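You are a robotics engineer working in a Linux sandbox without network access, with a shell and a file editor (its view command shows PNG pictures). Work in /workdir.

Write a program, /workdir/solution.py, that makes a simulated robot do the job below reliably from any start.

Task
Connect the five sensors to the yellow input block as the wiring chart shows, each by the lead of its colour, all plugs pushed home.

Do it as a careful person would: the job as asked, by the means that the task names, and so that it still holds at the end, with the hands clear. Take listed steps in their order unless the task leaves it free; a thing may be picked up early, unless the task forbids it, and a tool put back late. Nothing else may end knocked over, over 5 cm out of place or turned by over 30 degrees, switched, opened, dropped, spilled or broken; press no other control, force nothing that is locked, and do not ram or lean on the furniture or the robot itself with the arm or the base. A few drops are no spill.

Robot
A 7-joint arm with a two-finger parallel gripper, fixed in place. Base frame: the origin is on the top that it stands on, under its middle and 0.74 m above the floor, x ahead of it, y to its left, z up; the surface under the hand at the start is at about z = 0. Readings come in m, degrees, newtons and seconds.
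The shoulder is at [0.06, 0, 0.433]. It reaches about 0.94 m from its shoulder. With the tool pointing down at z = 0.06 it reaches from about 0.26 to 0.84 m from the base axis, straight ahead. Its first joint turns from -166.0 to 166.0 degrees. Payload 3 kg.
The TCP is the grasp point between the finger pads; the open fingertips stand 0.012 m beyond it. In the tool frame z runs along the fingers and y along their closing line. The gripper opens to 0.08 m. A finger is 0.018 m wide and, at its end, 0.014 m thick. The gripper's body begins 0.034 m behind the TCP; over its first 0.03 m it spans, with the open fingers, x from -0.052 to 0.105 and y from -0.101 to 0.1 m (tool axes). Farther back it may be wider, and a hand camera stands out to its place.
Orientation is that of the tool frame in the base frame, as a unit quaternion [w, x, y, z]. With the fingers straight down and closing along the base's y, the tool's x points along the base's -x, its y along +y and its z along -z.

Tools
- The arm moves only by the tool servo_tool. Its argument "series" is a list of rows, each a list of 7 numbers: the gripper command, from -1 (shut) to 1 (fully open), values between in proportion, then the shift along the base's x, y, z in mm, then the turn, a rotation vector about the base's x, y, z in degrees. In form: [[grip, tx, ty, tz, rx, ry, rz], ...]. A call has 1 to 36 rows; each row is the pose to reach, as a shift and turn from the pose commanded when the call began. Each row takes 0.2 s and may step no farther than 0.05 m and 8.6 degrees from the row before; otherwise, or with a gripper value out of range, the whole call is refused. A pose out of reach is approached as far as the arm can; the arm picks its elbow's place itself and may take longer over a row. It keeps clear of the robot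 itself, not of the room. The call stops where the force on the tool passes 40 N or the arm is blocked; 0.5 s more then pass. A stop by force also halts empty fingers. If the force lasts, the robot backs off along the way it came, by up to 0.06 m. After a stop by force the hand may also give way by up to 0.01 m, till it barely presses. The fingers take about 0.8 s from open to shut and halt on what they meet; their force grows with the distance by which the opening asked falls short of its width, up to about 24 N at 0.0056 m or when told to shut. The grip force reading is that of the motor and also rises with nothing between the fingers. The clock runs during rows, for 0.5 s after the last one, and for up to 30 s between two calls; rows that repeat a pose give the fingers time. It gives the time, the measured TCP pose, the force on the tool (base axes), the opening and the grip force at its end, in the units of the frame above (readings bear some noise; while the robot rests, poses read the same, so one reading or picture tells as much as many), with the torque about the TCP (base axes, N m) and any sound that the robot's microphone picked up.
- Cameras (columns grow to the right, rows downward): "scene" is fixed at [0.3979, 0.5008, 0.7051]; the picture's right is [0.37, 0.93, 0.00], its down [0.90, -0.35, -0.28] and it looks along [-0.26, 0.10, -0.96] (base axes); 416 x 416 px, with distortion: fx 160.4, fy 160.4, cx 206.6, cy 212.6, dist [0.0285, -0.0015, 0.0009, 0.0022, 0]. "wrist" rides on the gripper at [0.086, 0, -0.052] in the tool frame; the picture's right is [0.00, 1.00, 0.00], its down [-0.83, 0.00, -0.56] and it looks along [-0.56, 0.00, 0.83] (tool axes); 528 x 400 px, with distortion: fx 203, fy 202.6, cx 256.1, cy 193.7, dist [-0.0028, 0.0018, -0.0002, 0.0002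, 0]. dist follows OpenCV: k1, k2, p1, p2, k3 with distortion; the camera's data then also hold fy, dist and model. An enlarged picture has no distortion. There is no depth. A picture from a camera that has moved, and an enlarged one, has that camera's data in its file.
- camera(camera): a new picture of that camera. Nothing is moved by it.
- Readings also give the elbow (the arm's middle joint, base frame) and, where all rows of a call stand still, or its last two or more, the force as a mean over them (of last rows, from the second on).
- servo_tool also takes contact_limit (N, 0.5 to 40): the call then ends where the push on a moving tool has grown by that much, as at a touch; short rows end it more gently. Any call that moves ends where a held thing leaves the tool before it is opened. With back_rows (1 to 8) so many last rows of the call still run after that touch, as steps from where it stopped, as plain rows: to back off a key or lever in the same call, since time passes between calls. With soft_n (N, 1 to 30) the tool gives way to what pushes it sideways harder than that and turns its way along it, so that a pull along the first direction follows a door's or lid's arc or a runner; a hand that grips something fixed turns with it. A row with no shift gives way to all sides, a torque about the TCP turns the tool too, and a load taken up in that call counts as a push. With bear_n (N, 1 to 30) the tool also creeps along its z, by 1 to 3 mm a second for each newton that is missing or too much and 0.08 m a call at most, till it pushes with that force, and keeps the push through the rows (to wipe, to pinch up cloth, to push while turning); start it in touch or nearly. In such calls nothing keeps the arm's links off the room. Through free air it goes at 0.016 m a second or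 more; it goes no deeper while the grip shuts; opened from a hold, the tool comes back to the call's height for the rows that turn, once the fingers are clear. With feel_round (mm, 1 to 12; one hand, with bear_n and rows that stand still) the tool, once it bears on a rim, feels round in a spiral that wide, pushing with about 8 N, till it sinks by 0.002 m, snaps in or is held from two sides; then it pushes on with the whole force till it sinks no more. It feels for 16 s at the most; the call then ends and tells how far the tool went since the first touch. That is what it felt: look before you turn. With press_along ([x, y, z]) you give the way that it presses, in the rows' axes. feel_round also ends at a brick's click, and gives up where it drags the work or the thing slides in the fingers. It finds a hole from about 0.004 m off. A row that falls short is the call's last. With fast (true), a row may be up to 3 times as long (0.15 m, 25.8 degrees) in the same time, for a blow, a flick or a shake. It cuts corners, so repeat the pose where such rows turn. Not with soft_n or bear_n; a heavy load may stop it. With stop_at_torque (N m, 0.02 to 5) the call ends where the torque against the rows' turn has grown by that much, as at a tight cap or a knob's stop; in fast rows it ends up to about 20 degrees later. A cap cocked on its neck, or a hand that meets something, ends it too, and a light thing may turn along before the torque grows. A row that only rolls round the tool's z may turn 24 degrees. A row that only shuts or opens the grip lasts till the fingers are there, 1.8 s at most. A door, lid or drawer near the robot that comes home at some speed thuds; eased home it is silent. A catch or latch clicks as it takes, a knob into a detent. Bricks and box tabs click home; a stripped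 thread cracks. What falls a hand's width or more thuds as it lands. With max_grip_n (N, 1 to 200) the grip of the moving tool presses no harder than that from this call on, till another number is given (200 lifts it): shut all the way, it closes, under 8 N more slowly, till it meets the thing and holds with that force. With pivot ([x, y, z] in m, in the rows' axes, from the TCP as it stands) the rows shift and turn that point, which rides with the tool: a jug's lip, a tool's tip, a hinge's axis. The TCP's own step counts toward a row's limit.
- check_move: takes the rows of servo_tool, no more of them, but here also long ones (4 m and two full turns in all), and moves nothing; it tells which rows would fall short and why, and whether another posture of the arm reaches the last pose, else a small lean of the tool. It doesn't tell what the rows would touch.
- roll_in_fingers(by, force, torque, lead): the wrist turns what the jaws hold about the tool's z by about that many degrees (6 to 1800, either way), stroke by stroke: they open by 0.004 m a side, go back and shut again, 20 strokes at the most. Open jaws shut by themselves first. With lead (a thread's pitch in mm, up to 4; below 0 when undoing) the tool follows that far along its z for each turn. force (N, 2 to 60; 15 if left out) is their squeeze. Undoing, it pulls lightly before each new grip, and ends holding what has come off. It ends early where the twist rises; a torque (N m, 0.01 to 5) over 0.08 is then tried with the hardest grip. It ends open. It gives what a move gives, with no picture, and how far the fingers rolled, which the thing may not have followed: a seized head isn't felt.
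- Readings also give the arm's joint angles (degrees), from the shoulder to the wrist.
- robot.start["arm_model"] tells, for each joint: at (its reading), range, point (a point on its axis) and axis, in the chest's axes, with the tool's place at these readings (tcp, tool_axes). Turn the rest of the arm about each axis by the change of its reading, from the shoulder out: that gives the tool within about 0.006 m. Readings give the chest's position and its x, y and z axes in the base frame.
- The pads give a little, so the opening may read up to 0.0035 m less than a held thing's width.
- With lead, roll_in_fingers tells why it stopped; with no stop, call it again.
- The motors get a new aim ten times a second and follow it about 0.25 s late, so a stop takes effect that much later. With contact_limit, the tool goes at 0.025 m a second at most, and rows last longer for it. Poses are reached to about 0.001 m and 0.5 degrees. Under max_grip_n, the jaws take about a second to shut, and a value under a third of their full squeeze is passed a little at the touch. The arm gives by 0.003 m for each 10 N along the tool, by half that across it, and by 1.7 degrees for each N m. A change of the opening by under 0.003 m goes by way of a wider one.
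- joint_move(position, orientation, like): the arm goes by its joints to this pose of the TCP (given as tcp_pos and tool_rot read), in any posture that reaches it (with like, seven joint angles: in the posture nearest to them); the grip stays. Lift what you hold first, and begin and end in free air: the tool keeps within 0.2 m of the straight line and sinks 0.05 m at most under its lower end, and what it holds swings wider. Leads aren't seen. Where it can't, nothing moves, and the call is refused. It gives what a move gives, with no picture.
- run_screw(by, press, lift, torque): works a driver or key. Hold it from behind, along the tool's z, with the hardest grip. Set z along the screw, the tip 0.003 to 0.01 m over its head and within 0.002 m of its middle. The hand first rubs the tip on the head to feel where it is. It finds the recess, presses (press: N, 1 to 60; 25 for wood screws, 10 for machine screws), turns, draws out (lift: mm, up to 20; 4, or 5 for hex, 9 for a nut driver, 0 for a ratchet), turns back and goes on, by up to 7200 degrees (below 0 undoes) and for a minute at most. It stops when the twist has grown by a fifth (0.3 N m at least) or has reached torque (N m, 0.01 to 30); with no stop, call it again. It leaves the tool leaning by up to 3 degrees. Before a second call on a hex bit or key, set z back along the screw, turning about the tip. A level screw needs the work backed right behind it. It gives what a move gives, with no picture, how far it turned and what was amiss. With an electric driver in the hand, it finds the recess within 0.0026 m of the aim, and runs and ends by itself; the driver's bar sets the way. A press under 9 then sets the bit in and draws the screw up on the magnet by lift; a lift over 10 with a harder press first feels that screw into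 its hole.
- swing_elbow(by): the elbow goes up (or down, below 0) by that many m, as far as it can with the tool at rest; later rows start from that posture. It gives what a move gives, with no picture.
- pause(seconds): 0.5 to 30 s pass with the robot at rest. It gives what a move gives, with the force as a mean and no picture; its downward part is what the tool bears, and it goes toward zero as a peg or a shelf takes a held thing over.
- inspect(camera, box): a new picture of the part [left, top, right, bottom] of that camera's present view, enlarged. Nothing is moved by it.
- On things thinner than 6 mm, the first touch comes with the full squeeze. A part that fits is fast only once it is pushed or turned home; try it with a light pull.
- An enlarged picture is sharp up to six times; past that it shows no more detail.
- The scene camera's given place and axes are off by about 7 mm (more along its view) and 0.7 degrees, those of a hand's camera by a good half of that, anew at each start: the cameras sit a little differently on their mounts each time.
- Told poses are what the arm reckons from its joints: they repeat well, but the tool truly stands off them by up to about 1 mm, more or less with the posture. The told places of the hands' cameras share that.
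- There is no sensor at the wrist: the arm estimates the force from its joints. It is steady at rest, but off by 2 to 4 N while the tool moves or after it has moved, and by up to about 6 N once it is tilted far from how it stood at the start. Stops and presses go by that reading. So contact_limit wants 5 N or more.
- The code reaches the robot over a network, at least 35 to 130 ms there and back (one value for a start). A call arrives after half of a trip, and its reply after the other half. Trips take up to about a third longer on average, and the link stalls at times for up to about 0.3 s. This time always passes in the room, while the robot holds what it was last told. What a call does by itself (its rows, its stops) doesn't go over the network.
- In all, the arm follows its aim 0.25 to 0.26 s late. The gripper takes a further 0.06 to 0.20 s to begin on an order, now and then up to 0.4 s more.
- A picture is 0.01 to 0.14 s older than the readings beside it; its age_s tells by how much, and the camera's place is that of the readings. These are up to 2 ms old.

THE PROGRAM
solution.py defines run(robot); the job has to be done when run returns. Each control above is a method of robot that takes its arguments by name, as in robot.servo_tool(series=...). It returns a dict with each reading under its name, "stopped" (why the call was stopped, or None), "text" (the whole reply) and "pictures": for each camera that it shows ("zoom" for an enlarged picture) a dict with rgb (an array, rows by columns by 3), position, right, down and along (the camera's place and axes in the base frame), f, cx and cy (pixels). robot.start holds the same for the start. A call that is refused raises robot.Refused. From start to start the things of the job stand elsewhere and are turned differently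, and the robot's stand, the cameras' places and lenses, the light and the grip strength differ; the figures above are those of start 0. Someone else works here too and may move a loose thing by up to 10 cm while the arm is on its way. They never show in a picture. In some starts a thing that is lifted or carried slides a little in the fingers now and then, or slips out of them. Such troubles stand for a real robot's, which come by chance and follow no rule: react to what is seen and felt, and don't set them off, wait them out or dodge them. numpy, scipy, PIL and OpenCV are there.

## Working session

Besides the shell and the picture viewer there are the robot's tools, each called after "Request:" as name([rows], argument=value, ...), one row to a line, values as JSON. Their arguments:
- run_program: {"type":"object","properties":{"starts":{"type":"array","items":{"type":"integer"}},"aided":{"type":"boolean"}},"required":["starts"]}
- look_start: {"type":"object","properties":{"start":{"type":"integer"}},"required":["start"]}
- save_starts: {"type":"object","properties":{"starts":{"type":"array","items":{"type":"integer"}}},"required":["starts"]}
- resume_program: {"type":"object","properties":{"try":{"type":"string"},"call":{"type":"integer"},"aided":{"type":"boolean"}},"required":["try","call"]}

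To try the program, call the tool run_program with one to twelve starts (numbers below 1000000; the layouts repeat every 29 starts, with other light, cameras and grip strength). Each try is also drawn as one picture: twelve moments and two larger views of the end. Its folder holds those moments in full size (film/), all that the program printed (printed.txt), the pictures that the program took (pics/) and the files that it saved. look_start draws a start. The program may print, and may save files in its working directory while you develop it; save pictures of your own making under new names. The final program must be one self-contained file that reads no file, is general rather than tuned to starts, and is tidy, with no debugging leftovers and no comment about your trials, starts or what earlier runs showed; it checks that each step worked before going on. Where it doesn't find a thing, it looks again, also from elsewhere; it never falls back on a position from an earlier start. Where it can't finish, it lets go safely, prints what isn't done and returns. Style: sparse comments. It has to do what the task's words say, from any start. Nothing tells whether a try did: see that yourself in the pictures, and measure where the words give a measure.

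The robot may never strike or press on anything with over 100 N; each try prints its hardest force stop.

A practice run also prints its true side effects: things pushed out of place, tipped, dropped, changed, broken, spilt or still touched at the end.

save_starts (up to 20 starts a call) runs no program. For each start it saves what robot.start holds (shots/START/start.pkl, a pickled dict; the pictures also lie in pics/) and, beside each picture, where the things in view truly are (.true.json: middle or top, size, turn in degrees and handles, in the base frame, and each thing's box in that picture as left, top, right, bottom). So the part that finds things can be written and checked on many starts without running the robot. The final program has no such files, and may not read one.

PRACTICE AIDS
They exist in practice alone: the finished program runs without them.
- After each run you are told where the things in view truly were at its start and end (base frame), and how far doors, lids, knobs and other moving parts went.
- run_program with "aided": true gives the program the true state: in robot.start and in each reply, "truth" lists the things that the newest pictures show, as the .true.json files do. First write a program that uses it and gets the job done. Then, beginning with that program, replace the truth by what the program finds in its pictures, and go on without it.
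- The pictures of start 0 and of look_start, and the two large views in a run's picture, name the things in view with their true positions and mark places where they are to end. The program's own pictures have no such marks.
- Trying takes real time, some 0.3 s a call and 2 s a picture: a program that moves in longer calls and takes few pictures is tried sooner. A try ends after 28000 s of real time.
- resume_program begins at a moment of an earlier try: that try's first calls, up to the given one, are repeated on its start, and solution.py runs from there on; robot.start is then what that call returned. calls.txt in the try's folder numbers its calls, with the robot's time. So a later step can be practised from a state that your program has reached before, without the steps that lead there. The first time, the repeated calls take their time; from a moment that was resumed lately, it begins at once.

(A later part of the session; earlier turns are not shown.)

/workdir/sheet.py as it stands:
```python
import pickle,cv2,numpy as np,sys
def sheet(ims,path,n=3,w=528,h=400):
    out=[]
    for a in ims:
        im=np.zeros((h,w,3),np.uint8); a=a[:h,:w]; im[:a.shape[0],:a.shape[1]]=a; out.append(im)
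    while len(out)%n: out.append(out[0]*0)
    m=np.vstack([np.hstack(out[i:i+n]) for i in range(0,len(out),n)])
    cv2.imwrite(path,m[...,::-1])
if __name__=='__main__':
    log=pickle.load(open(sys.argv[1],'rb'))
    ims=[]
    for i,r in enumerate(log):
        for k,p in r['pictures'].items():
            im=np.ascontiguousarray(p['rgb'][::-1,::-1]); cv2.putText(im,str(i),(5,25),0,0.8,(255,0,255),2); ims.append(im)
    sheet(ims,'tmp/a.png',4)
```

```bash
cd /workdir && tail -60 solution.py; ls shots/5 shots/5/pics; cat shots/5/pics/*wrist.true.json | head -50; cat shots/5/pics/*wrist.json
```

```text
        r=s.cam(); return r['truth']
    def plugs(s,T,c):
        out=[]
        for t in T:
            if t['name']==c+' plug' and t['centre'][2]<0.04:
                p=np.array(t['centre']); a=np.radians(t['yaw']+90); d=np.array([np.cos(a),np.sin(a),0])
                if d[1]<0: d=-d
                out.append((p,np.degrees(np.arctan2(d[1],d[0]))))
        out=sorted(out,key=lambda o:o[0][0])
        print(c,[(np.round(p*1000).tolist(),round(y-90)) for p,y in out])
        return out
    def pick(s,p,yaw,tilt=12):
        s.go([p[0],p[1],0.09],pose(yaw,tilt),g=G(0.028))
        s.go([p[0],p[1],0.035])
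        s.go([p[0],p[1],p[2]+0.009],step=0.01)
        r=s.go(g=-1)
        if abs(r['opening']-0.0105)>0.0002: print('opening',r['opening'])
    def put(s,p,yaw,tilt=12,lift=0.02):
        s.go(s.p+[0,0,lift],step=0.02)
        s.go([p[0],p[1],s.p[2]],pose(yaw,tilt),step=0.02)
        s.go([p[0],p[1],0.0155],step=0.01)
        s.go(g=G(0.024))
        s.go(s.p+[0,0,0.06])
    def insert(s,sx,tilt=12,roll=0,face=0.199):
        R=pose(90,tilt,roll); off=Rot.from_euler('y',roll,degrees=True).apply([0,0,0.009])
        s.go([s.p[0],min(s.p[1],face-0.07),0.075],step=0.02)
        s.go(np.array([sx,face-0.07,0.068])+off,R,step=0.02)
        s.go(np.array([sx,face-0.032,0.045])+off,step=0.015)
        r=s.go(np.array([sx,face-0.010,0.045])+off,step=0.003)
        s.go(g=G(0.022))
        s.go(s.p+off*7+[0,-0.005,0])
SOCK={'red':(0.2445,0.5405),'yellow':(0.2895,0.5755),'blue':(0.3345,0.6455),'white':(0.3795,0.5055),'orange':(0.4245,0.6105)}
def run(robot):
    x=X(robot)
    x.go([0.45,0.05,0.36],pose(30))
    def drag(p,yaw,v):
        x.pick(np.array([p[0],p[1],0.004]),yaw,0)
        x.go(x.p+[0,0,0.005]); x.go(x.p+[v[0],v[1],0],step=0.02); x.go(g=G(0.02)); x.go(x.p+[0,0,0.06])
    def arc(sx,h,roll=0):
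        x.go([x.p[0],min(x.p[1],0.11),h],step=0.02)
        x.go([0.5*(sx+x.p[0]),0.11,h],pose(90,12),step=0.02)
        x.go([sx,0.12,0.10],pose(90,12,roll),step=0.02)
        x.insert(sx,12,roll)
    drag((0.3775,-0.081),95,(-0.02,-0.06))
    drag((0.546,-0.069),93,(0.02,-0.08))
    drag((0.659,-0.019),70,(0.02,-0.09))
    P=x.plugs(x.look(),'white')
    x.pick(*P[0]); x.insert(SOCK['white'][0])
    P=x.plugs(x.look(),'white')
    x.pick(*P[0]); x.insert(SOCK['white'][1])
    for c,first in (('red',0),('orange',1),('yellow',1),('blue',0)):
        P=x.plugs(x.look(),c)
        x.pick(*P[-first]); arc(SOCK[c][first],0.16,12 if SOCK[c][first]<0.26 else 0)
        P=x.plugs(x.look(),c)
        p,yaw=P[0]
        if first==1 and yaw<60: yaw+=180
        if first==0 and yaw>120: yaw-=180
        x.pick(p,yaw); arc(SOCK[c][1-first],0.10)
    x.look()
    x.save()
shots/5:
pics
start.pkl

shots/5/pics:
000_scene.json
000_scene.png
000_scene.true.json
000_wrist.json
000_wrist.png
000_wrist.true.json
{"time_s": 0.0, "things": [{"name": "red lead", "centre": [0.562, -0.023, 0.002], "corners": [[0.572, 0.072, 0.006], [0.533, 0.067, 0.006], [0.553, -0.1, 0.002], [0.585, -0.101, 0.002]], "top_z": 0.006, "box": [94, 166, 170, 188]}, {"name": "red plug", "centre": [0.53, 0.088, 0.006], "size": [0.012, 0.012, 0.048], "yaw": 7.0, "tilt": 90, "foot_top_z": [0.0, 0.012], "box": [163, 162, 184, 169]}, {"name": "red plug", "centre": [0.572, 0.093, 0.006], "size": [0.012, 0.012, 0.048], "yaw": 2.0, "tilt": 90, "foot_top_z": [0.0, 0.012], "box": [170, 179, 190, 184]}, {"name": "yellow lead", "centre": [0.246, -0.081, 0.002], "corners": [[0.263, 0.011, 0.006], [0.203, -0.144, 0.0], [0.232, -0.158, -0.002], [0.301, -0.005, 0.006]], "top_z": 0.006, "box": [-21, -15, 81, 36]}, {"name": "yellow plug",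 "centre": [0.271, 0.031, 0.006], "size": [0.012, 0.012, 0.048], "yaw": -23.0, "tilt": 90, "foot_top_z": [-0.001, 0.013], "box": [78, 1, 114, 20]}, {"name": "yellow plug", "centre": [0.31, 0.015, 0.006], "size": [0.012, 0.012, 0.048], "yaw": -23.0, "tilt": 90, "foot_top_z": [0.0, 0.012], "box": [80, 34, 114, 51]}, {"name": "blue lead", "centre": [0.64, 0.023, 0.002], "corners": [[0.655, 0.117, 0.006], [0.596, -0.04, 0.002], [0.626, -0.051, 0.002], [0.693, 0.1, 0.006]], "top_z": 0.006, "box": [124, 188, 196, 220]}, {"name": "blue plug", "centre": [0.664, 0.137, 0.006], "size": [0.012, 0.012, 0.048], "yaw": -24.0, "tilt": 90, "foot_top_z": [0.0, 0.012], "box": [195, 208, 213, 215]}, {"name": "blue plug", "centre": [0.702, 0.12, 0.006], "size": [0.012, 0.012, 0.048], "yaw": -24.0, "tilt": 90, "foot_top_z": [0.0, 0.012], "box": [191, 219, 208, 226]}, {"name": "white lead", "centre": [0.448, 0.012, 0.002], "corners": [[0.44, 0.106, 0.006], [0.423, -0.064, 0.002], [0.452, -0.071, 0.002], [0.482, 0.1, 0.006]], "top_z": 0.006, "box": [82, 112, 173, 145]}, {"name": "white plug", "centre": [0.443, 0.128, 0.006], "size": [0.012, 0.012, 0.048], "yaw": -8.0, "tilt": 90, "foot_top_z": [0.0, 0.012], "box": [171, 122, 196, 130]}, {"name": "white plug", "centre": [0.485, 0.122, 0.006], "size": [0.012, 0.012, 0.048], "yaw": -8.0, "tilt": 90, "foot_top_z": [0.0, 0.012], "box": [173, 142, 196, 149]}, {"name": "orange lead", "centre": [0.393, -0.054, 0.002], "corners": [[0.399, 0.04, 0.006], [0.357, 0.033, 0.006], [0.39, -0.129, 0.002], [0.422, -0.126, 0.002]], "top_z": 0.006, "box": [40, 76, 130, 118]}, {"name": "orange plug", "centre": [0.354, 0.055, 0.006], "size": [0.012, 0.012, 0.048], "yaw": 9.0, "tilt": 90, "foot_top_z": [0.0, 0.012], "box": [118, 69, 145, 80]}, {"name": "orange plug",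 "centre": [0.395, 0.061, 0.006], "size": [0.012, 0.012, 0.048], "yaw": 9.0, "tilt": 90, "foot_top_z": [0.0, 0.012], "box": [130, 95, 155, 105]}, {"name": "wiring chart", "centre": [0.45, 0.332, 0.145], "size": [0.42, 0.116, 0.29], "yaw": 0.0, "tilt": 0, "foot_top_z": [0.0, 0.29], "box": [257, -15, 472, 335]}]}{"position": [0.3269, 0.2702, 0.4172], "right": [-0.0007, 1.0, -0.0002], "down": [0.8263, 0.0007, 0.5633], "along": [0.5633, 0.0003, -0.8263], "f": 203.0, "cx": 256.1, "cy": 193.7, "fy": 202.6, "dist": [-0.0028, 0.0018, -0.0002, 0.0002, 0], "model": "radial", "age_s": 0.093}
```

View /workdir/runs/012_start5/film.png

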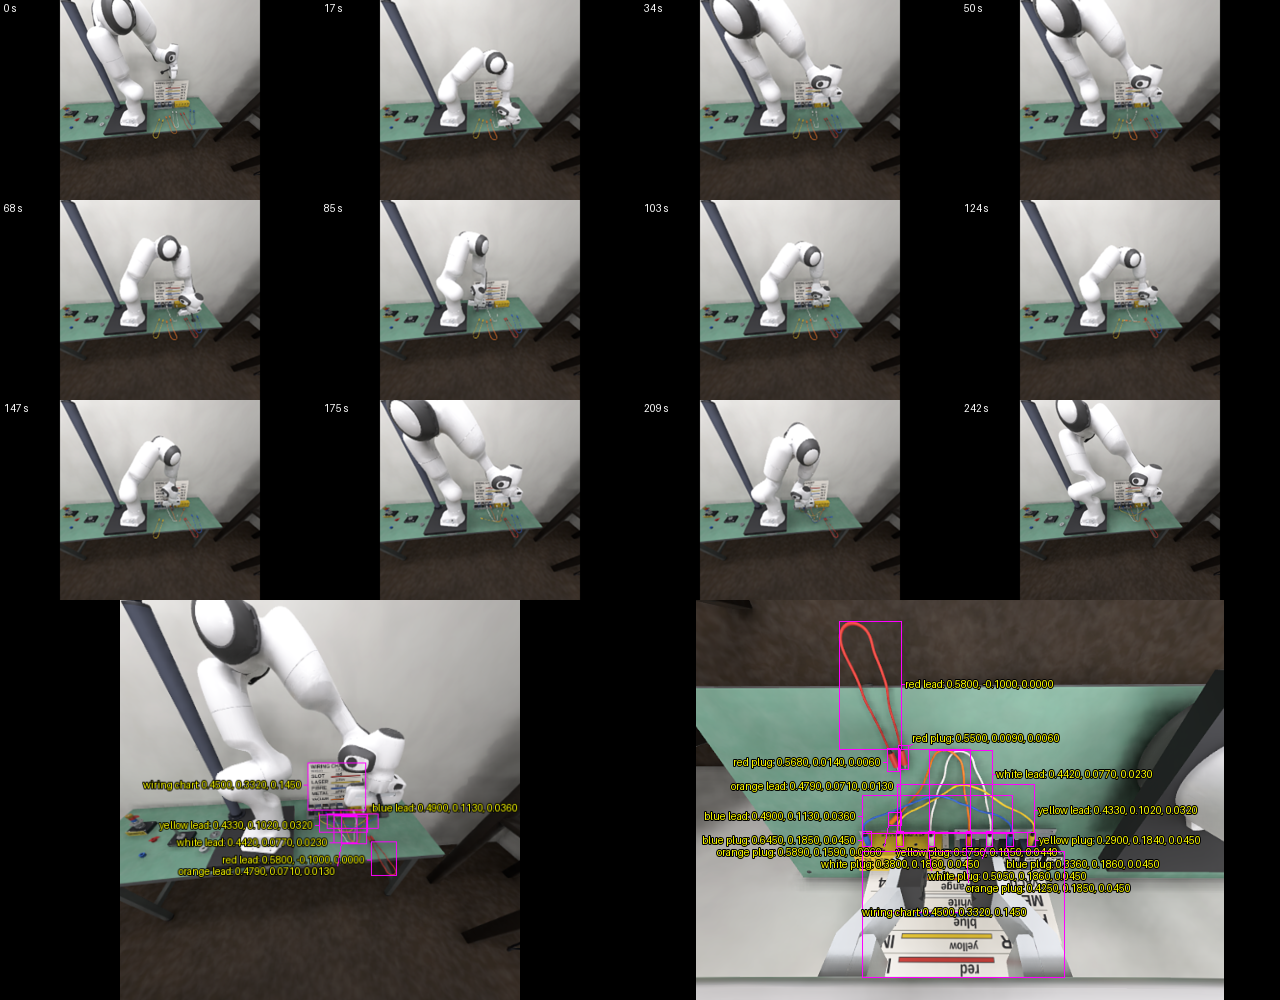

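```bash
cd /workdir && python3 - <<'E'
import cv2,numpy as np
from sheet import sheet
ims=[]
for s in [0,2,5,6,12,13,16,18,19,21,23,26]:
    im=cv2.imread(f'shots/{s}/pics/000_wrist.png')[...,::-1].copy()
    cv2.putText(im,str(s),(5,25),0,0.8,(255,0,255),2); ims.append(im)
sheet(ims,'tmp/a.png',4)
E
```

```text
(no output)
```

View /workdir/tmp/a.png

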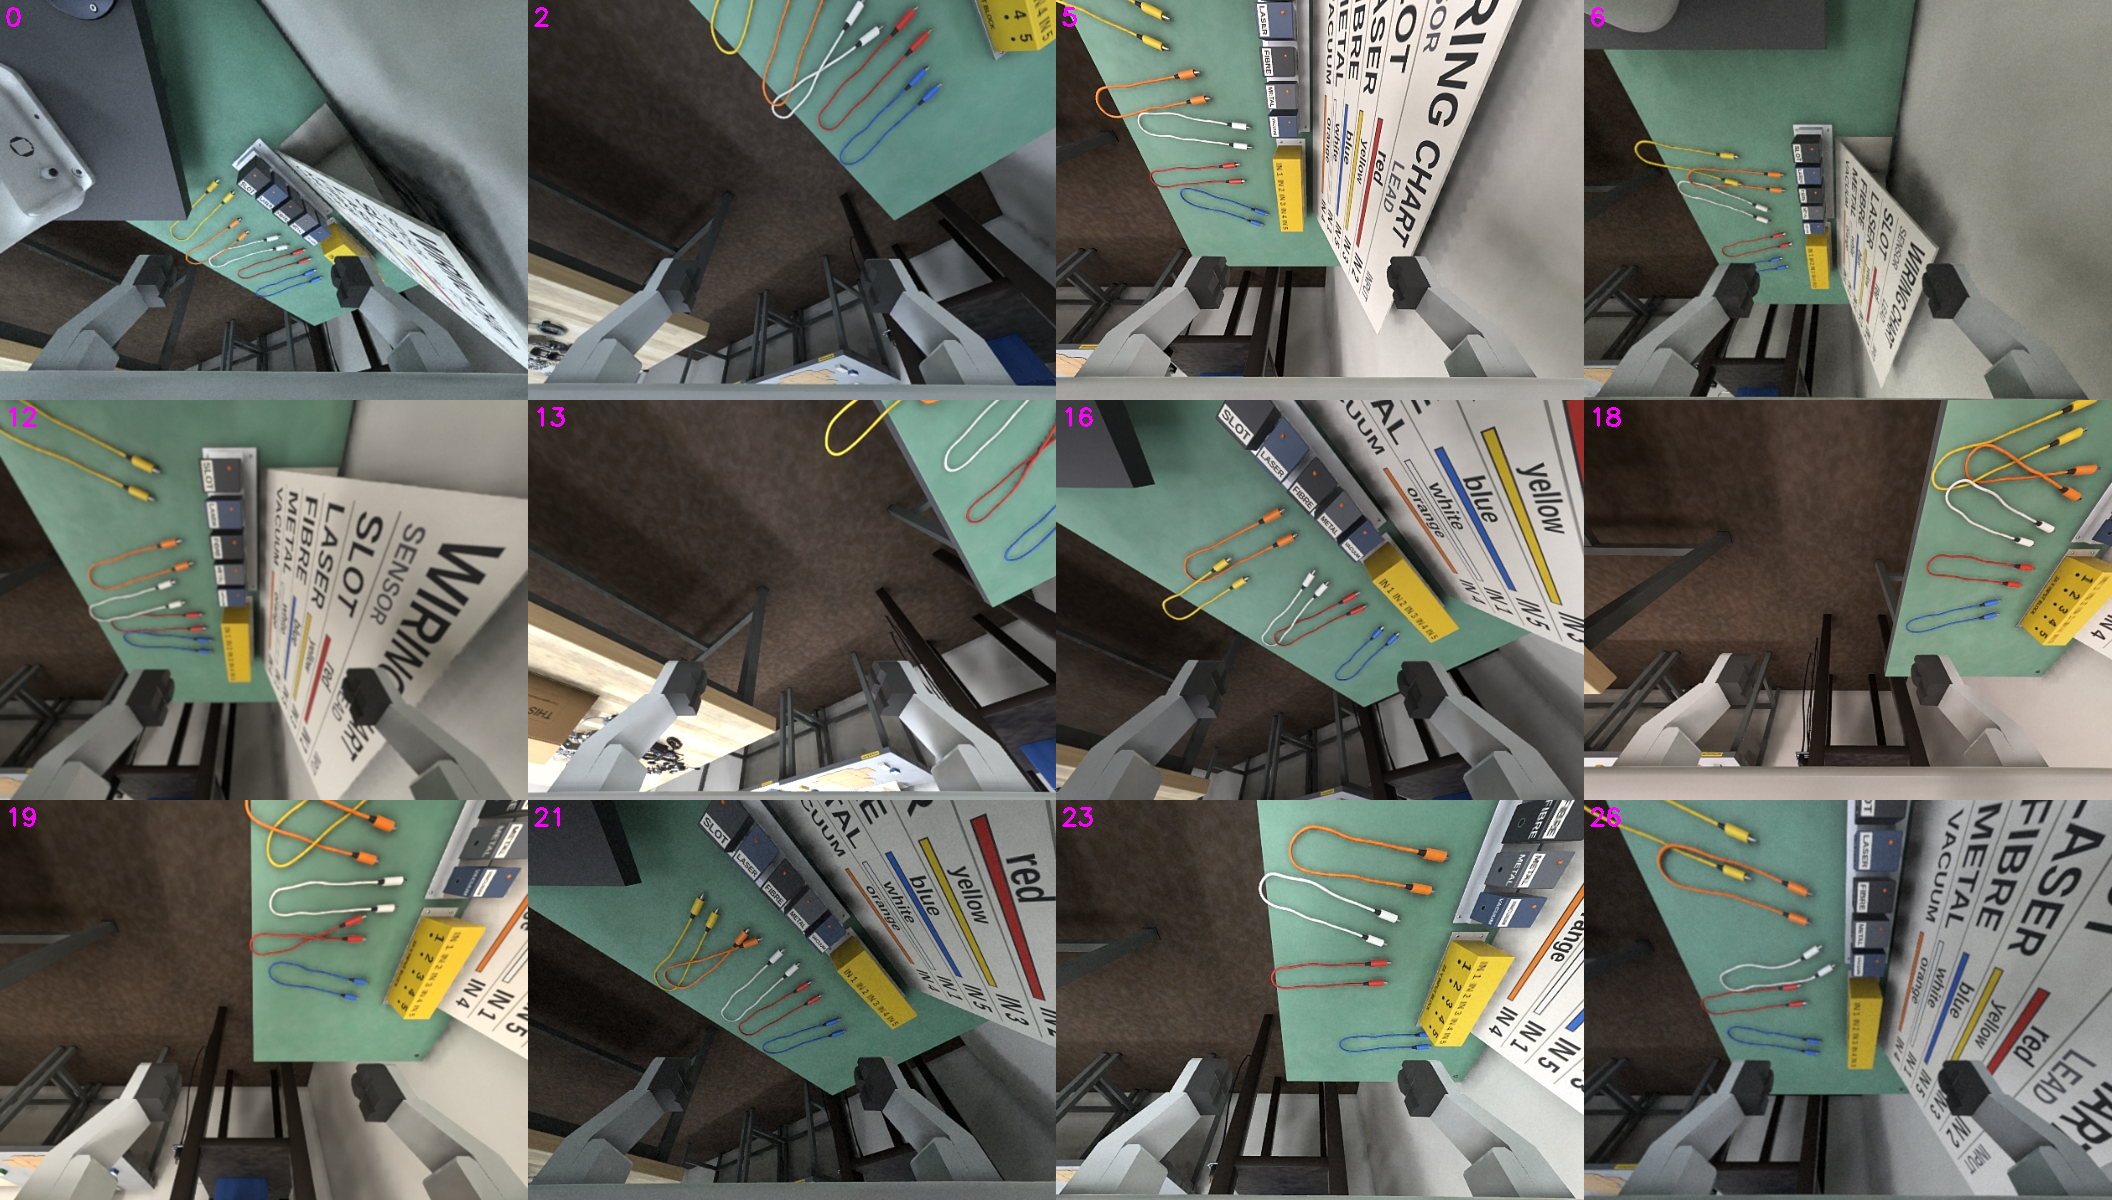

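```bash
cd /workdir && python3 - <<'E'
import pickle,json,numpy as np,glob
for s in range(29):
    st=pickle.load(open(f'shots/{s}/start.pkl','rb'))
    T=[]
    for f in glob.glob(f'shots/{s}/pics/*.true.json'): T+=json.load(open(f))['things']
    ch=[t for t in T if t['name']=='wiring chart']
    p=st['pictures']['wrist']
    print(s,st['tcp_pos'],st['tool_rot'],ch[0]['centre'][:2] if ch else None,ch[0]['yaw'] if ch else None,p['rgb'].shape,round(p['f']),np.round(p.get('dist',0),3)[:2])
print(st.keys(), p.keys())
E
python3 sheet.py runs/005_start5/log.pkl; cp tmp/a.png tmp/b.png; python3 sheet.py runs/007_start5/log.pkl
```

```text
0 [-0.0023, 0.3362, 0.3144] [0.0, 0.0, 1.0, 0.0] [0.162, 0.562] 46.0 (400, 528, 3) 203 [-0.003  0.002]
1 [0.3224, 0.3667, 0.2891] [0.0, 0.0, 1.0, 0.0] [0.166, 0.575] 45.0 (400, 528, 3) 203 [-0.003  0.002]
2 [0.4913, 0.2598, 0.3719] [0.0, 0.0, 1.0, 0.0] None None (400, 528, 3) 203 [-0.003  0.002]
3 [0.4644, -0.1414, 0.3369] [0.001, -0.001, 1.0, 0.0] None None (400, 528, 3) 203 [-0.003  0.002]
4 [0.3185, -0.2702, 0.3521] [0.0, 0.0, 1.0, 0.0] None None (400, 528, 3) 203 [-0.003  0.002]
5 [0.4134, 0.2713, 0.3658] [0.001, -0.001, 1.0, 0.0] [0.45, 0.332] 0.0 (400, 528, 3) 203 [-0.003  0.002]
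6 [0.2396, 0.2351, 0.3597] [0.001, 0.001, 1.0, 0.0] [0.5, 0.282] 0.0 (400, 528, 3) 203 [-0.003  0.002]
7 [0.4473, -0.1487, 0.336] [0.001, 0.001, 1.0, 0.0] None None (400, 528, 3) 203 [-0.003  0.002]
8 [0.3975, -0.2784, 0.3667] [0.0, 0.0, 1.0, -0.001] None None (400, 528, 3) 203 [-0.003  0.002]
9 [0.5119, -0.2126, 0.3055] [0.001, -0.001, 1.0, -0.001] None None (400, 528, 3) 203 [-0.003  0.002]
10 [0.4342, 0.1659, 0.3483] [0.0, 0.0, 1.0, 0.0] [0.45, 0.332] 0.0 (400, 528, 3) 203 [-0.003  0.002]
11 [0.3204, 0.355, 0.2797] [0.0, 0.0, 1.0, 0.0] [0.154, 0.553] 45.0 (400, 528, 3) 203 [-0.003  0.002]
12 [0.3115, 0.2676, 0.3126] [0.0, 0.0, 1.0, 0.0] [0.45, 0.332] 0.0 (400, 528, 3) 203 [-0.003  0.002]
13 [0.5386, 0.0157, 0.372] [0.0, 0.001, 1.0, 0.0] None None (400, 528, 3) 203 [-0.003  0.002]
14 [0.543, -0.0137, 0.2712] [0.0, 0.0, 1.0, 0.0] [0.55, 0.282] 0.0 (400, 528, 3) 203 [-0.003  0.002]
15 [0.4433, 0.1225, 0.3306] [0.0, 0.0, 1.0, 0.0] [0.45, 0.282] 0.0 (400, 528, 3) 203 [-0.003  0.002]
16 [0.2014, 0.3966, 0.2849] [0.0, 0.001, 1.0, 0.001] [0.155, 0.553] 45.0 (400, 528, 3) 203 [-0.003  0.002]
17 [0.4853, -0.0104, 0.2828] [0.0, 0.0, 1.0, 0.0] [0.55, 0.282] 0.0 (400, 528, 3) 203 [-0.003  0.002]
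18 [0.4601, -0.2565, 0.3297] [0.0, 0.0, 1.0, 0.0] None None (400, 528, 3) 203 [-0.003  0.002]
19 [0.4764, -0.0913, 0.3418] [0.0, 0.0, 1.0, 0.0] None None (400, 528, 3) 203 [-0.003  0.002]
20 [0.1725, 0.4172, 0.2787] [0.0, 0.001, 1.0, 0.0] [0.155, 0.553] 45.0 (400, 528, 3) 203 [-0.003  0.002]
21 [0.2021, 0.3923, 0.3135] [0.0, 0.001, 1.0, -0.001] [0.155, 0.553] 45.0 (400, 528, 3) 203 [-0.003  0.002]
22 [0.3082, 0.3493, 0.347] [0.0, 0.001, 1.0, 0.0] [0.158, 0.566] 45.0 (400, 528, 3) 203 [-0.003  0.002]
23 [0.5005, -0.0321, 0.2951] [-0.001, -0.003, 1.0, -0.001] [0.5, 0.332] 0.0 (400, 528, 3) 203 [-0.003  0.002]
24 [0.5147, 0.1017, 0.3216] [0.0, 0.0, 1.0, 0.0] [0.508, 0.334] 1.0 (400, 528, 3) 203 [-0.003  0.002]
25 [0.5092, -0.0393, 0.3155] [0.0, 0.004, 1.0, 0.002] [0.485, 0.232] 1.0 (400, 528, 3) 203 [-0.003  0.002]
26 [0.4769, 0.0912, 0.2929] [0.0, 0.002, 1.0, 0.001] [0.55, 0.232] 0.0 (400, 528, 3) 203 [-0.003  0.002]
27 [0.547, 0.0574, 0.3501] [0.0, 0.0, 1.0, 0.0] [0.461, 0.334] 0.0 (400, 528, 3) 203 [-0.003  0.002]
28 [0.5134, 0.2211, 0.3371] [-0.001, 0.0, 1.0, -0.001] [0.5, 0.332] 0.0 (400, 528, 3) 203 [-0.003  0.002]
dict_keys(['stopped', 'text', 'time', 'tcp_pos', 'tool_rot', 'contact_force', 'wrist_torque', 'opening', 'grip_force', 'joint angles', 'elbow', 'chest position', 'chest axes', 'pictures', 'arm_model']) dict_keys(['position', 'right', 'down', 'along', 'f', 'cx', 'cy', 'fy', 'dist', 'model', 'age_s', 'rgb'])
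```

View /workdir/tmp/b.png

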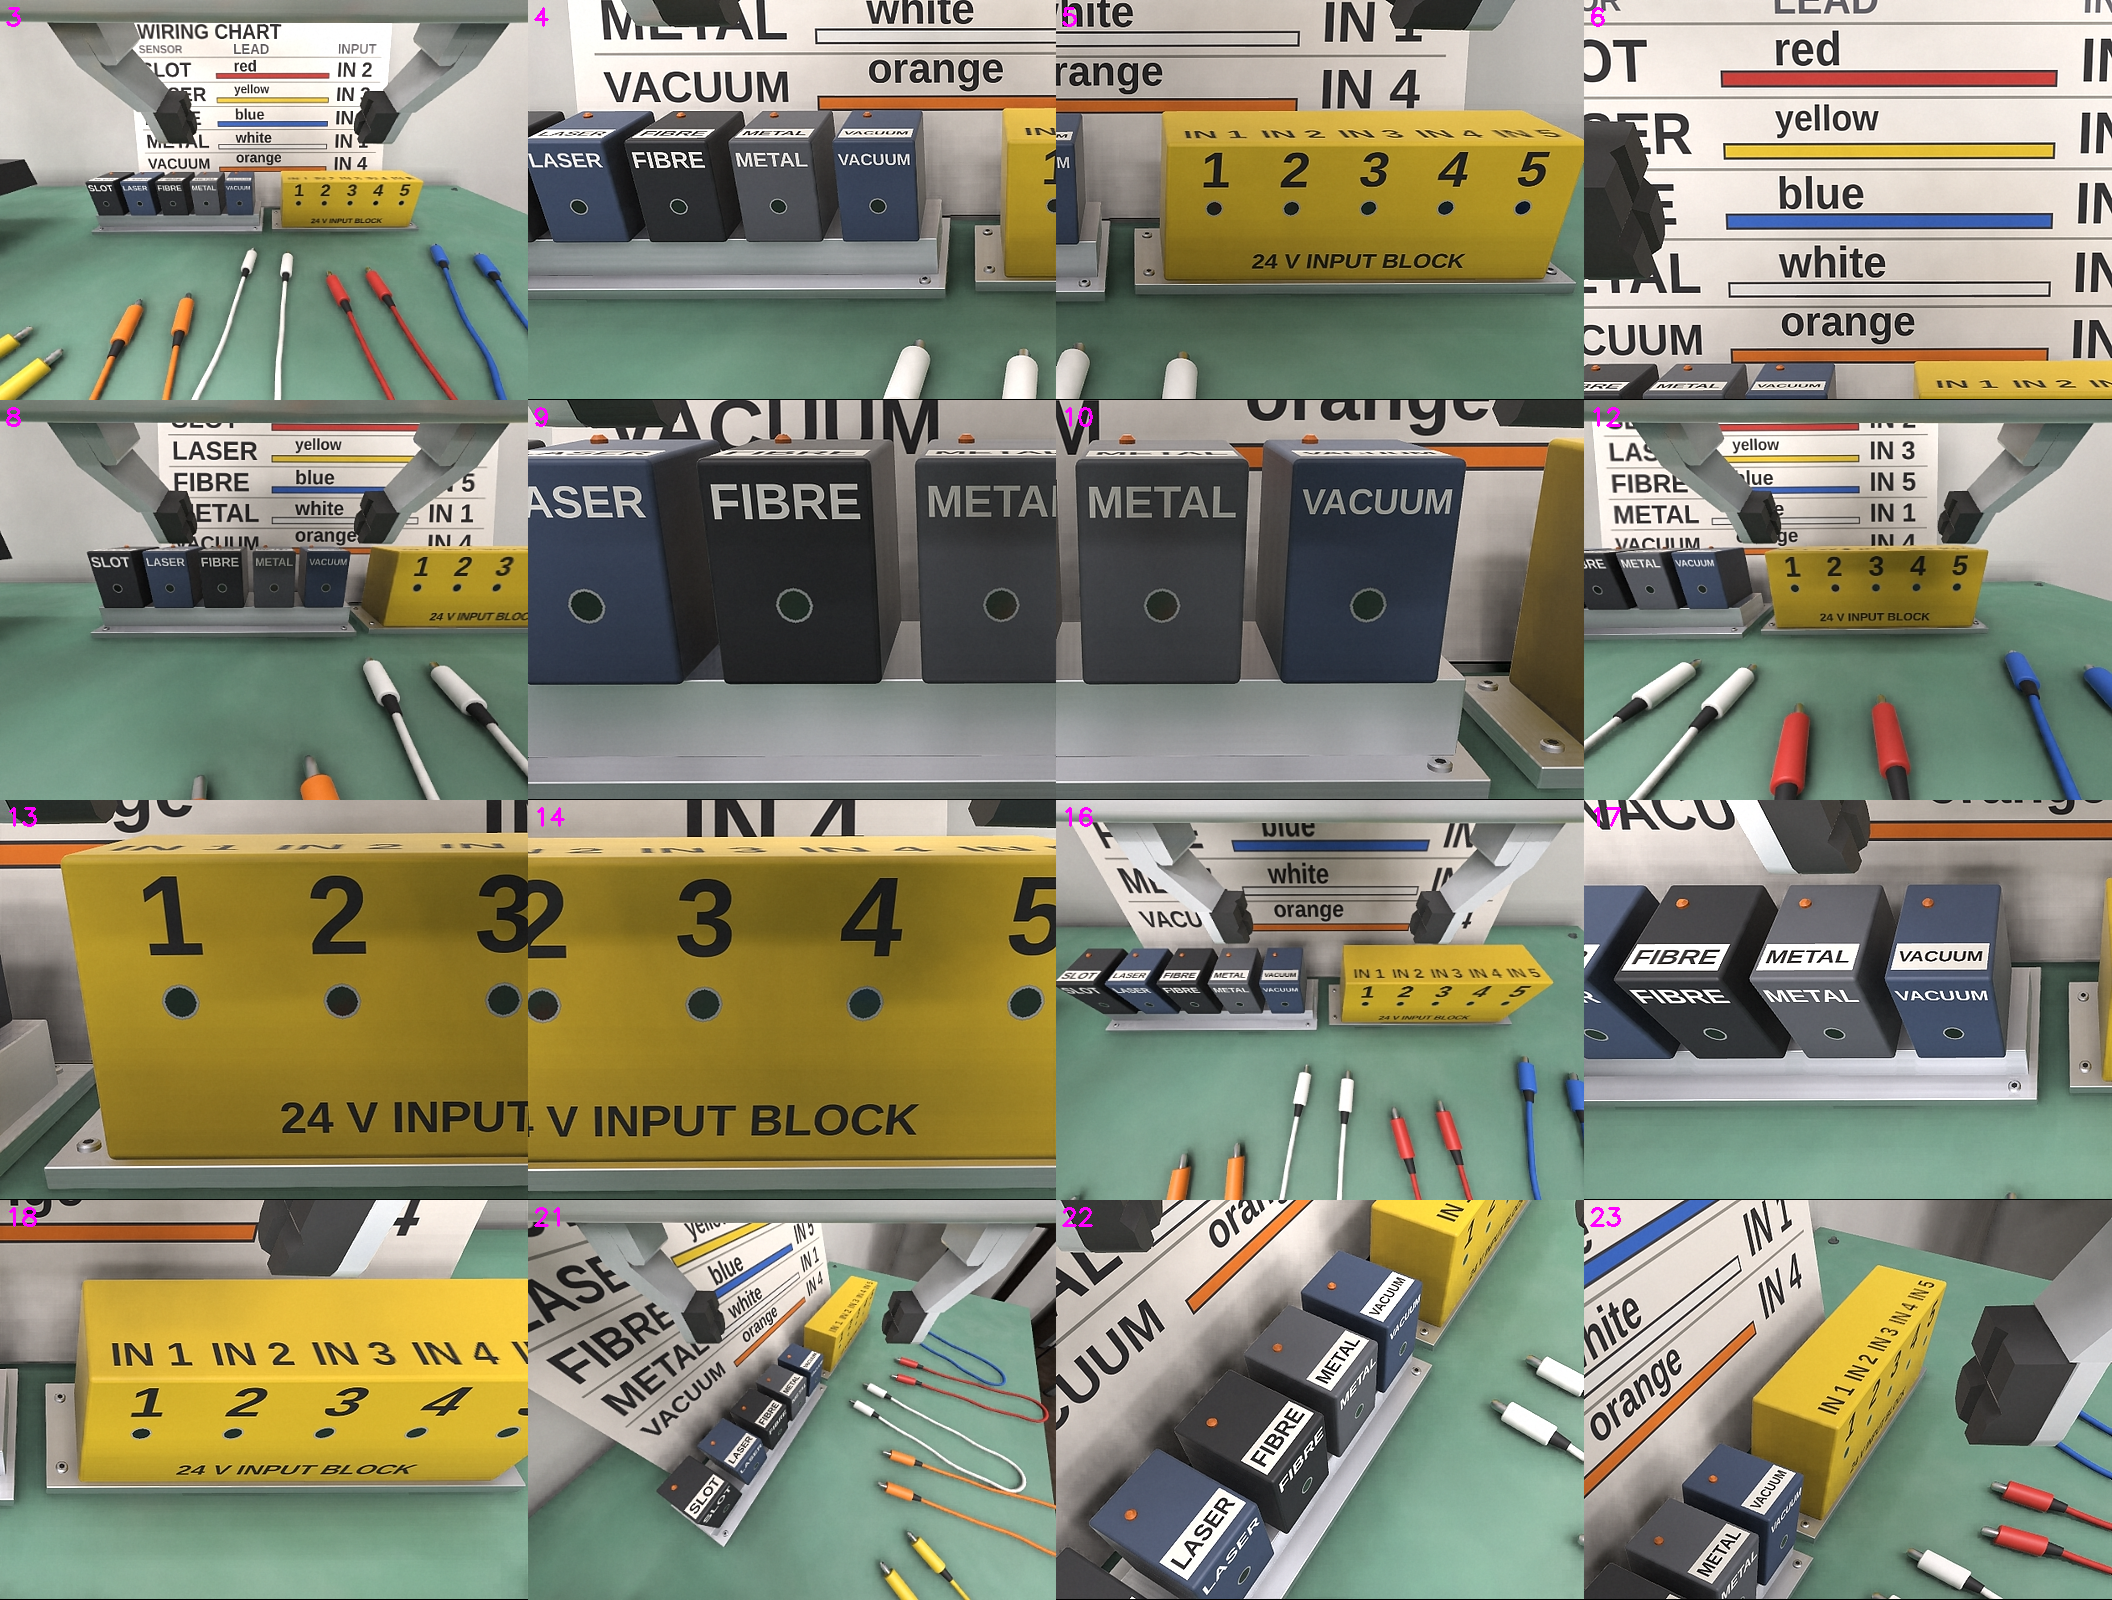

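View /workdir/tmp/a.png

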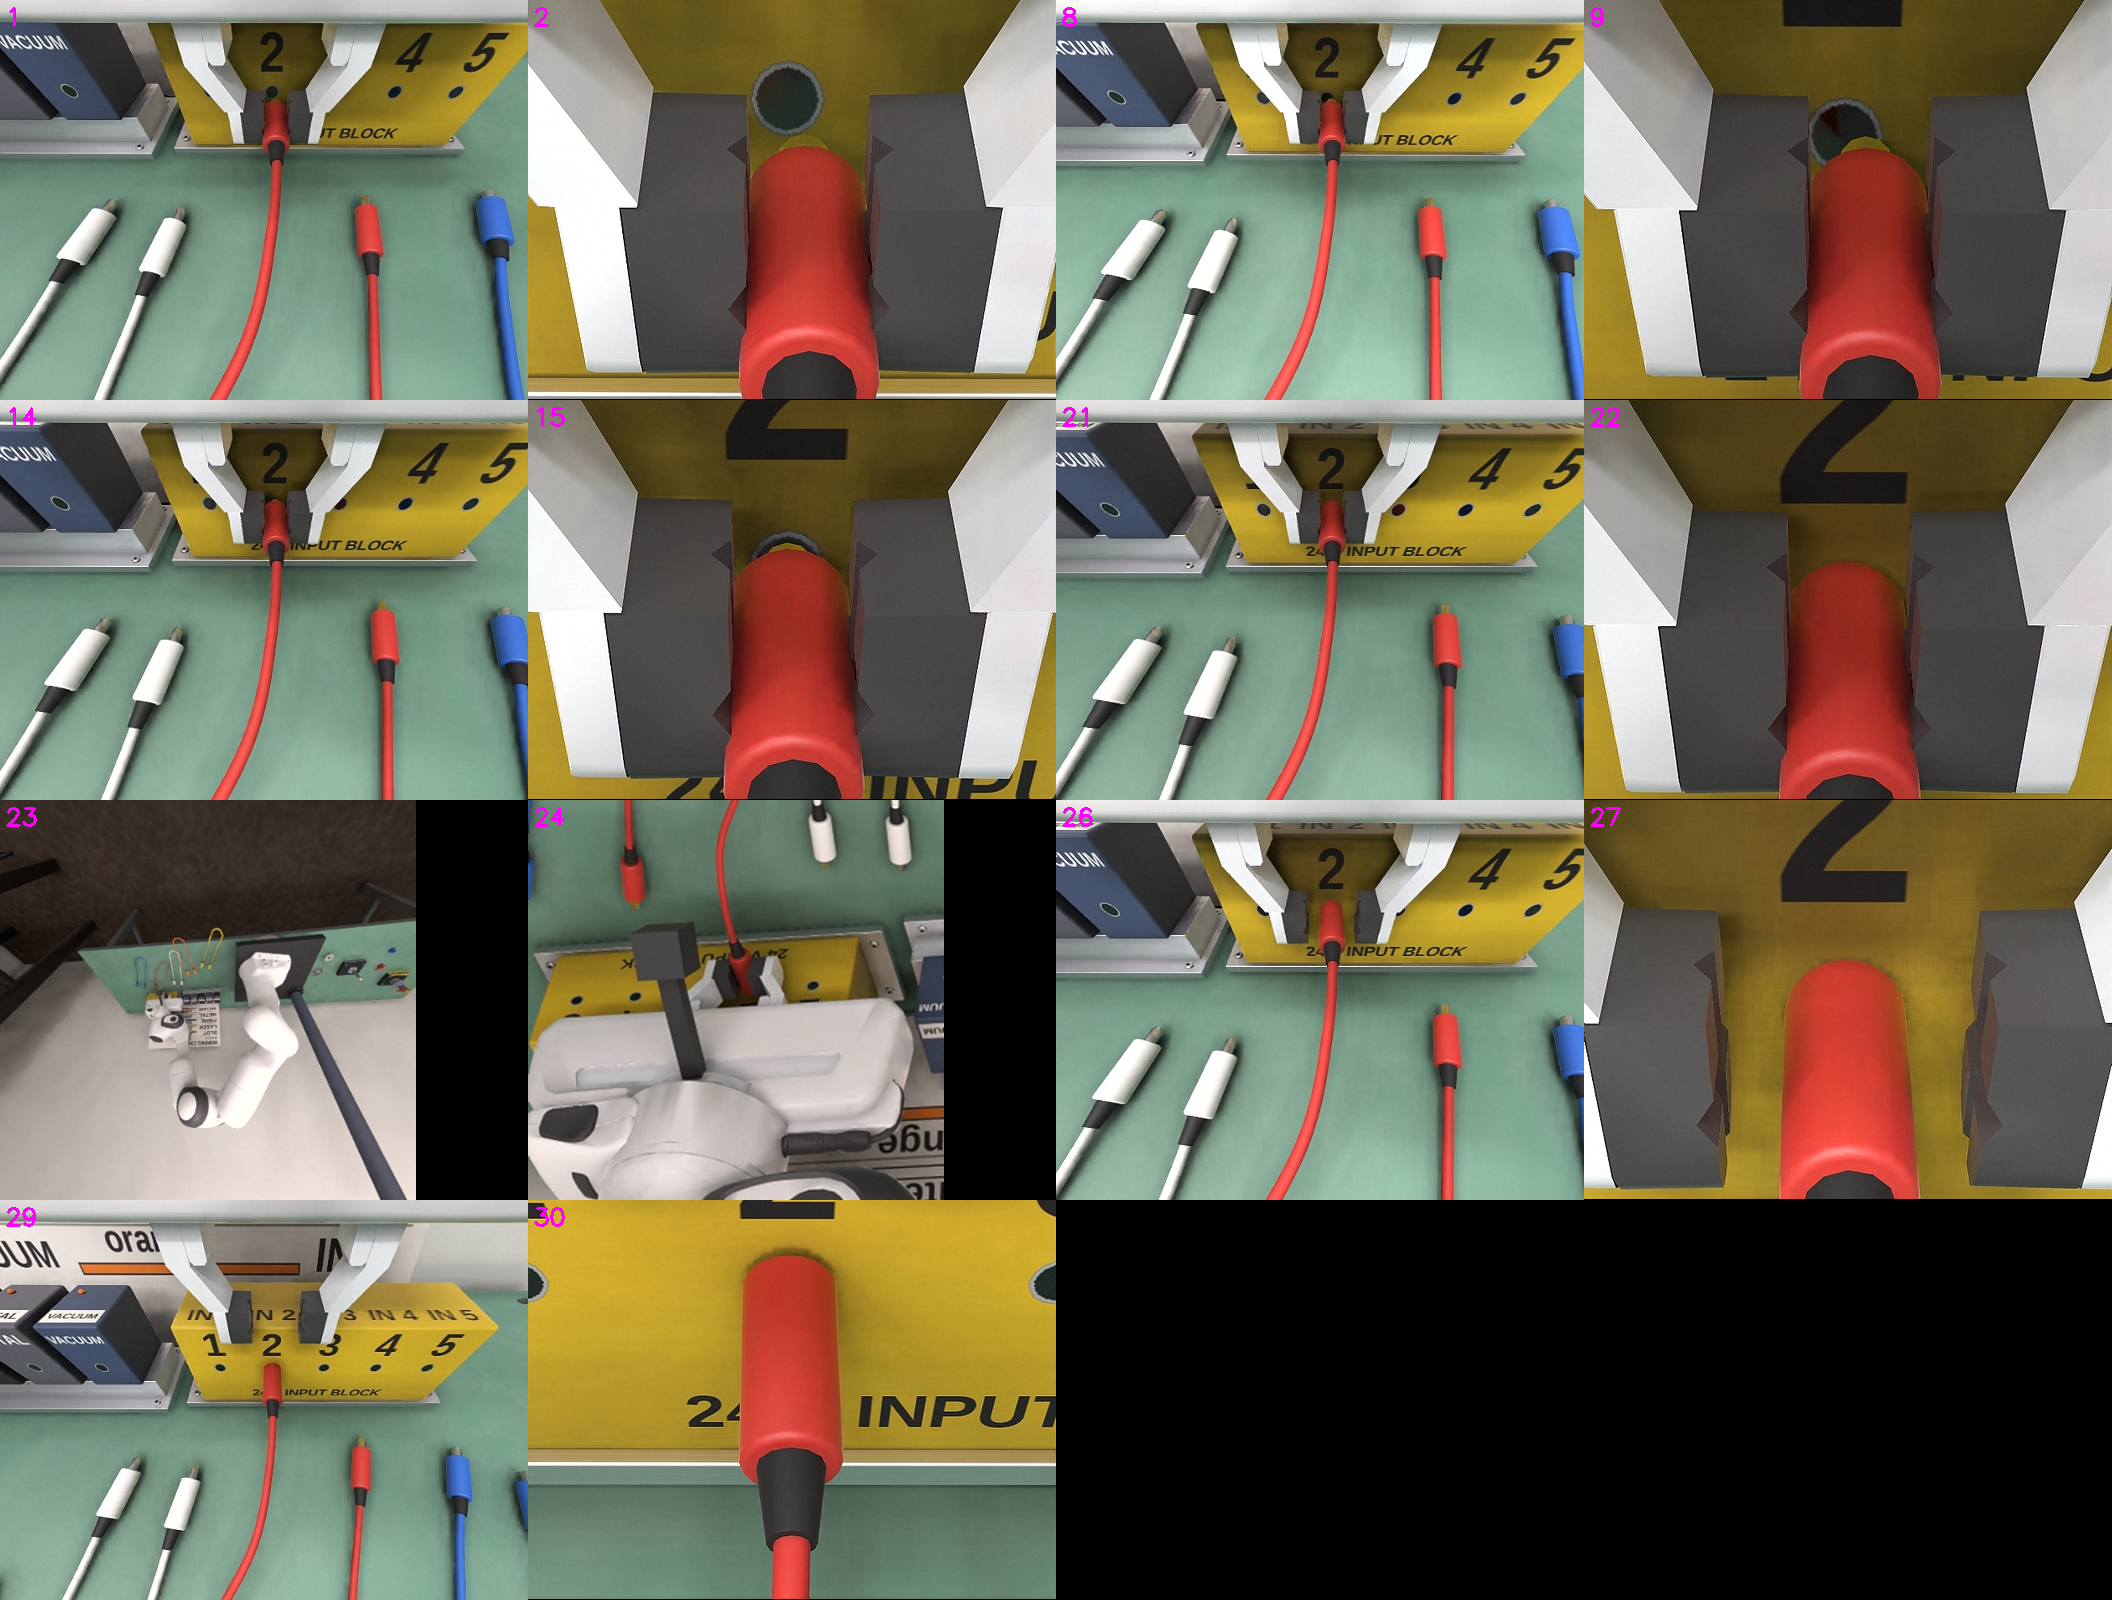

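```bash
cd /workdir && python3 - <<'E'
import pickle,numpy as np
st=pickle.load(open('shots/5/start.pkl','rb'))
print(st['arm_model'])
print(st['joint angles'])
L=pickle.load(open('runs/012_start5/log.pkl','rb'))
for r in L[::9]: print(r['time'],np.round(r['tcp_pos'],3),r['joint angles'],np.round(r['elbow'],2))
L=pickle.load(open('runs/005_start5/log.pkl','rb'))
for i in (3,4,5):
    for k,p in L[i]['pictures'].items(): print(k,{a:b for a,b in p.items() if a!='rgb'},L[i]['tcp_pos'],L[i]['tool_rot'])
print(L[4]['text'])
E
head -5 runs/012_start5/calls.txt; tail -3 runs/012_start5/calls.txt; ls -la --time-style=full-iso runs/012_start5 | head; ls -la --time-style=full-iso runs/011_start5 | head -5
```

```text
{'at': [39.16, -12.57, -1.61, 143.08, -0.57, 49.41, 37.89], 'range': [[-164.0, 164.0], [-99.0, 99.0], [-164.0, 164.0], [6.0, 174.0], [-164.0, 164.0], [-33.0, 179.0], [-209.0, 119.0]], 'point': [[0.06, 0.0, 0.0], [0.06, 0.0, 0.0], [0.0067, -0.0434, 0.3085], [0.0705, 0.0056, 0.3264], [0.3437, 0.2173, 0.1397], [0.3437, 0.2173, 0.1397], [0.4132, 0.2713, 0.0328]], 'axis': [[0.0, 0.0, 1.0], [-0.6315, 0.7754, 0.0], [-0.1688, -0.1375, 0.976], [-0.6099, 0.7924, 0.0061], [0.6, 0.4669, -0.6496], [-0.6151, 0.7885, -0.0014], [0.0019, -0.0004, -1.0]], 'slides': [False, False, False, False, False, False, False], 'tcp': [0.4134, 0.2713, -0.0672], 'tool_axes': [[-1.0, -0.0012, -0.0019], [-0.0012, 1.0, -0.0004], [0.0019, -0.0004, -1.0]]}
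[39.2, -12.6, -1.6, 143.1, -0.6, 49.4, 37.9]
2.5 [0.451 0.051 0.36 ] [28.3, -22.8, -21.2, 152.3, -10.8, 49.3, -14.3] [ 0.03 -0.05  0.75]
14.9 [ 0.546 -0.068  0.09 ] [10.9, 34.4, -14.0, 133.2, 30.5, 15.5, -123.4] [0.3  0.03 0.65]
25.0 [ 0.66  -0.019  0.036] [17.9, 53.1, -17.5, 106.7, 34.1, 25.2, -94.4] [0.35 0.07 0.56]
36.1 [0.442 0.128 0.09 ] [29.3, 28.2, -3.5, 143.2, 82.4, 11.7, -137.1] [0.26 0.1  0.67]
48.2 [0.38  0.184 0.117] [33.6, 20.5, 4.2, 151.1, 82.2, 8.2, -134.1] [0.21 0.11 0.7 ]
59.7 [0.506 0.167 0.054] [19.1, 38.5, 5.3, 131.7, 56.2, 9.2, -122.5] [0.3  0.09 0.63]
71.6 [0.555 0.006 0.025] [8.4, 44.6, -4.7, 123.8, 52.6, 18.7, -142.7] [0.34 0.03 0.6 ]
85.9 [0.259 0.184 0.115] [32.4, 14.7, 14.3, 163.4, 81.6, 13.5, -123.9] [0.18 0.1  0.72]
97.7 [0.54 0.12 0.1 ] [8.0, 31.6, 6.9, 134.0, 34.7, 14.1, -109.9] [0.29 0.04 0.66]
109.1 [0.394 0.016 0.09 ] [5.4, 24.2, 4.3, 152.3, 81.0, 10.2, -161.5] [0.26 0.02 0.69]
121.6 [0.611 0.167 0.054] [19.0, 45.4, -1.1, 114.9, 38.6, 19.6, -108.4] [0.33 0.09 0.6 ]
135.0 [0.347 0.017 0.015] [-1.3, 39.2, 8.9, 154.4, 32.2, -2.3, -191.8] [0.32 0.01 0.63]
148.9 [0.426 0.184 0.117] [20.0, 23.0, 11.9, 148.1, 59.7, 6.2, -118.5] [0.24 0.08 0.69]
164.5 [0.575 0.12  0.1  ] [29.1, 35.9, -14.2, 125.2, 52.4, 25.2, -121.0] [0.29 0.1  0.64]
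177.5 [0.305 0.046 0.09 ] [41.0, 22.4, -16.0, 162.6, 72.5, 15.1, -208.1] [0.22 0.11 0.7 ]
188.6 [0.289 0.167 0.053] [41.9, 31.5, 0.1, 149.1, 134.2, 12.4, -182.5] [0.24 0.16 0.66]
201.8 [0.652 0.058 0.015] [-4.8, 53.6, 9.3, 108.2, 14.9, 18.1, -98.4] [ 0.36 -0.01  0.56]
216.5 [0.334 0.184 0.117] [-12.6, 27.2, 47.8, 163.5, 46.5, -13.1, -105.6] [0.26 0.02 0.69]
231.8 [0.646 0.12  0.1  ] [-23.9, 48.1, 31.5, 113.6, -26.3, 25.4, -67.1] [ 0.34 -0.08  0.59]
1 2.5 s servo_tool
2 5.1 s servo_tool
3 6.8 s servo_tool
4 8.0 s servo_tool
5 9.0 s servo_tool
169 239.2 s servo_tool
170 241.6 s servo_tool
171 241.7 s camera
total 8420
drwxr-xr-x  4 agent agent    4096 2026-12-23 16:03:32.590028689 +0000 .
drwxr-xr-x 12 agent agent    4096 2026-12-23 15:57:41.546013882 +0000 ..
-rw-r--r--  1 agent agent    3700 1970-01-01 00:00:00.000000000 +0000 calls.txt
drwxr-xr-x  2 agent agent    4096 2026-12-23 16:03:32.578028688 +0000 film
-rw-r--r--  1 agent agent  988511 1970-01-01 00:00:00.000000000 +0000 film.png
-rw-r--r--  1 agent agent 7596196 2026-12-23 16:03:20.706028187 +0000 log.pkl
drwxr-xr-x  2 agent agent    4096 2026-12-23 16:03:20.692421333 +0000 pics
-rw-r--r--  1 agent agent    1215 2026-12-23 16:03:16.283139809 +0000 printed.txt
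-rw-r--r--  1 agent agent    4924 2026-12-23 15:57:41.551176270 +0000 solution.py
total 6712
drwxr-xr-x  4 agent agent    4096 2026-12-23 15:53:38.746003641 +0000 .
drwxr-xr-x 12 agent agent    4096 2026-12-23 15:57:41.546013882 +0000 ..
-rw-r--r--  1 agent agent    1286 1970-01-01 00:00:00.000000000 +0000 calls.txt
drwxr-xr-x  2 agent agent    4096 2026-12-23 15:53:38.738003641 +0000 filmTraceback (most recent call last):
  File "<stdin>", line 9, in <module>
KeyError: 'tcp_pos'
```

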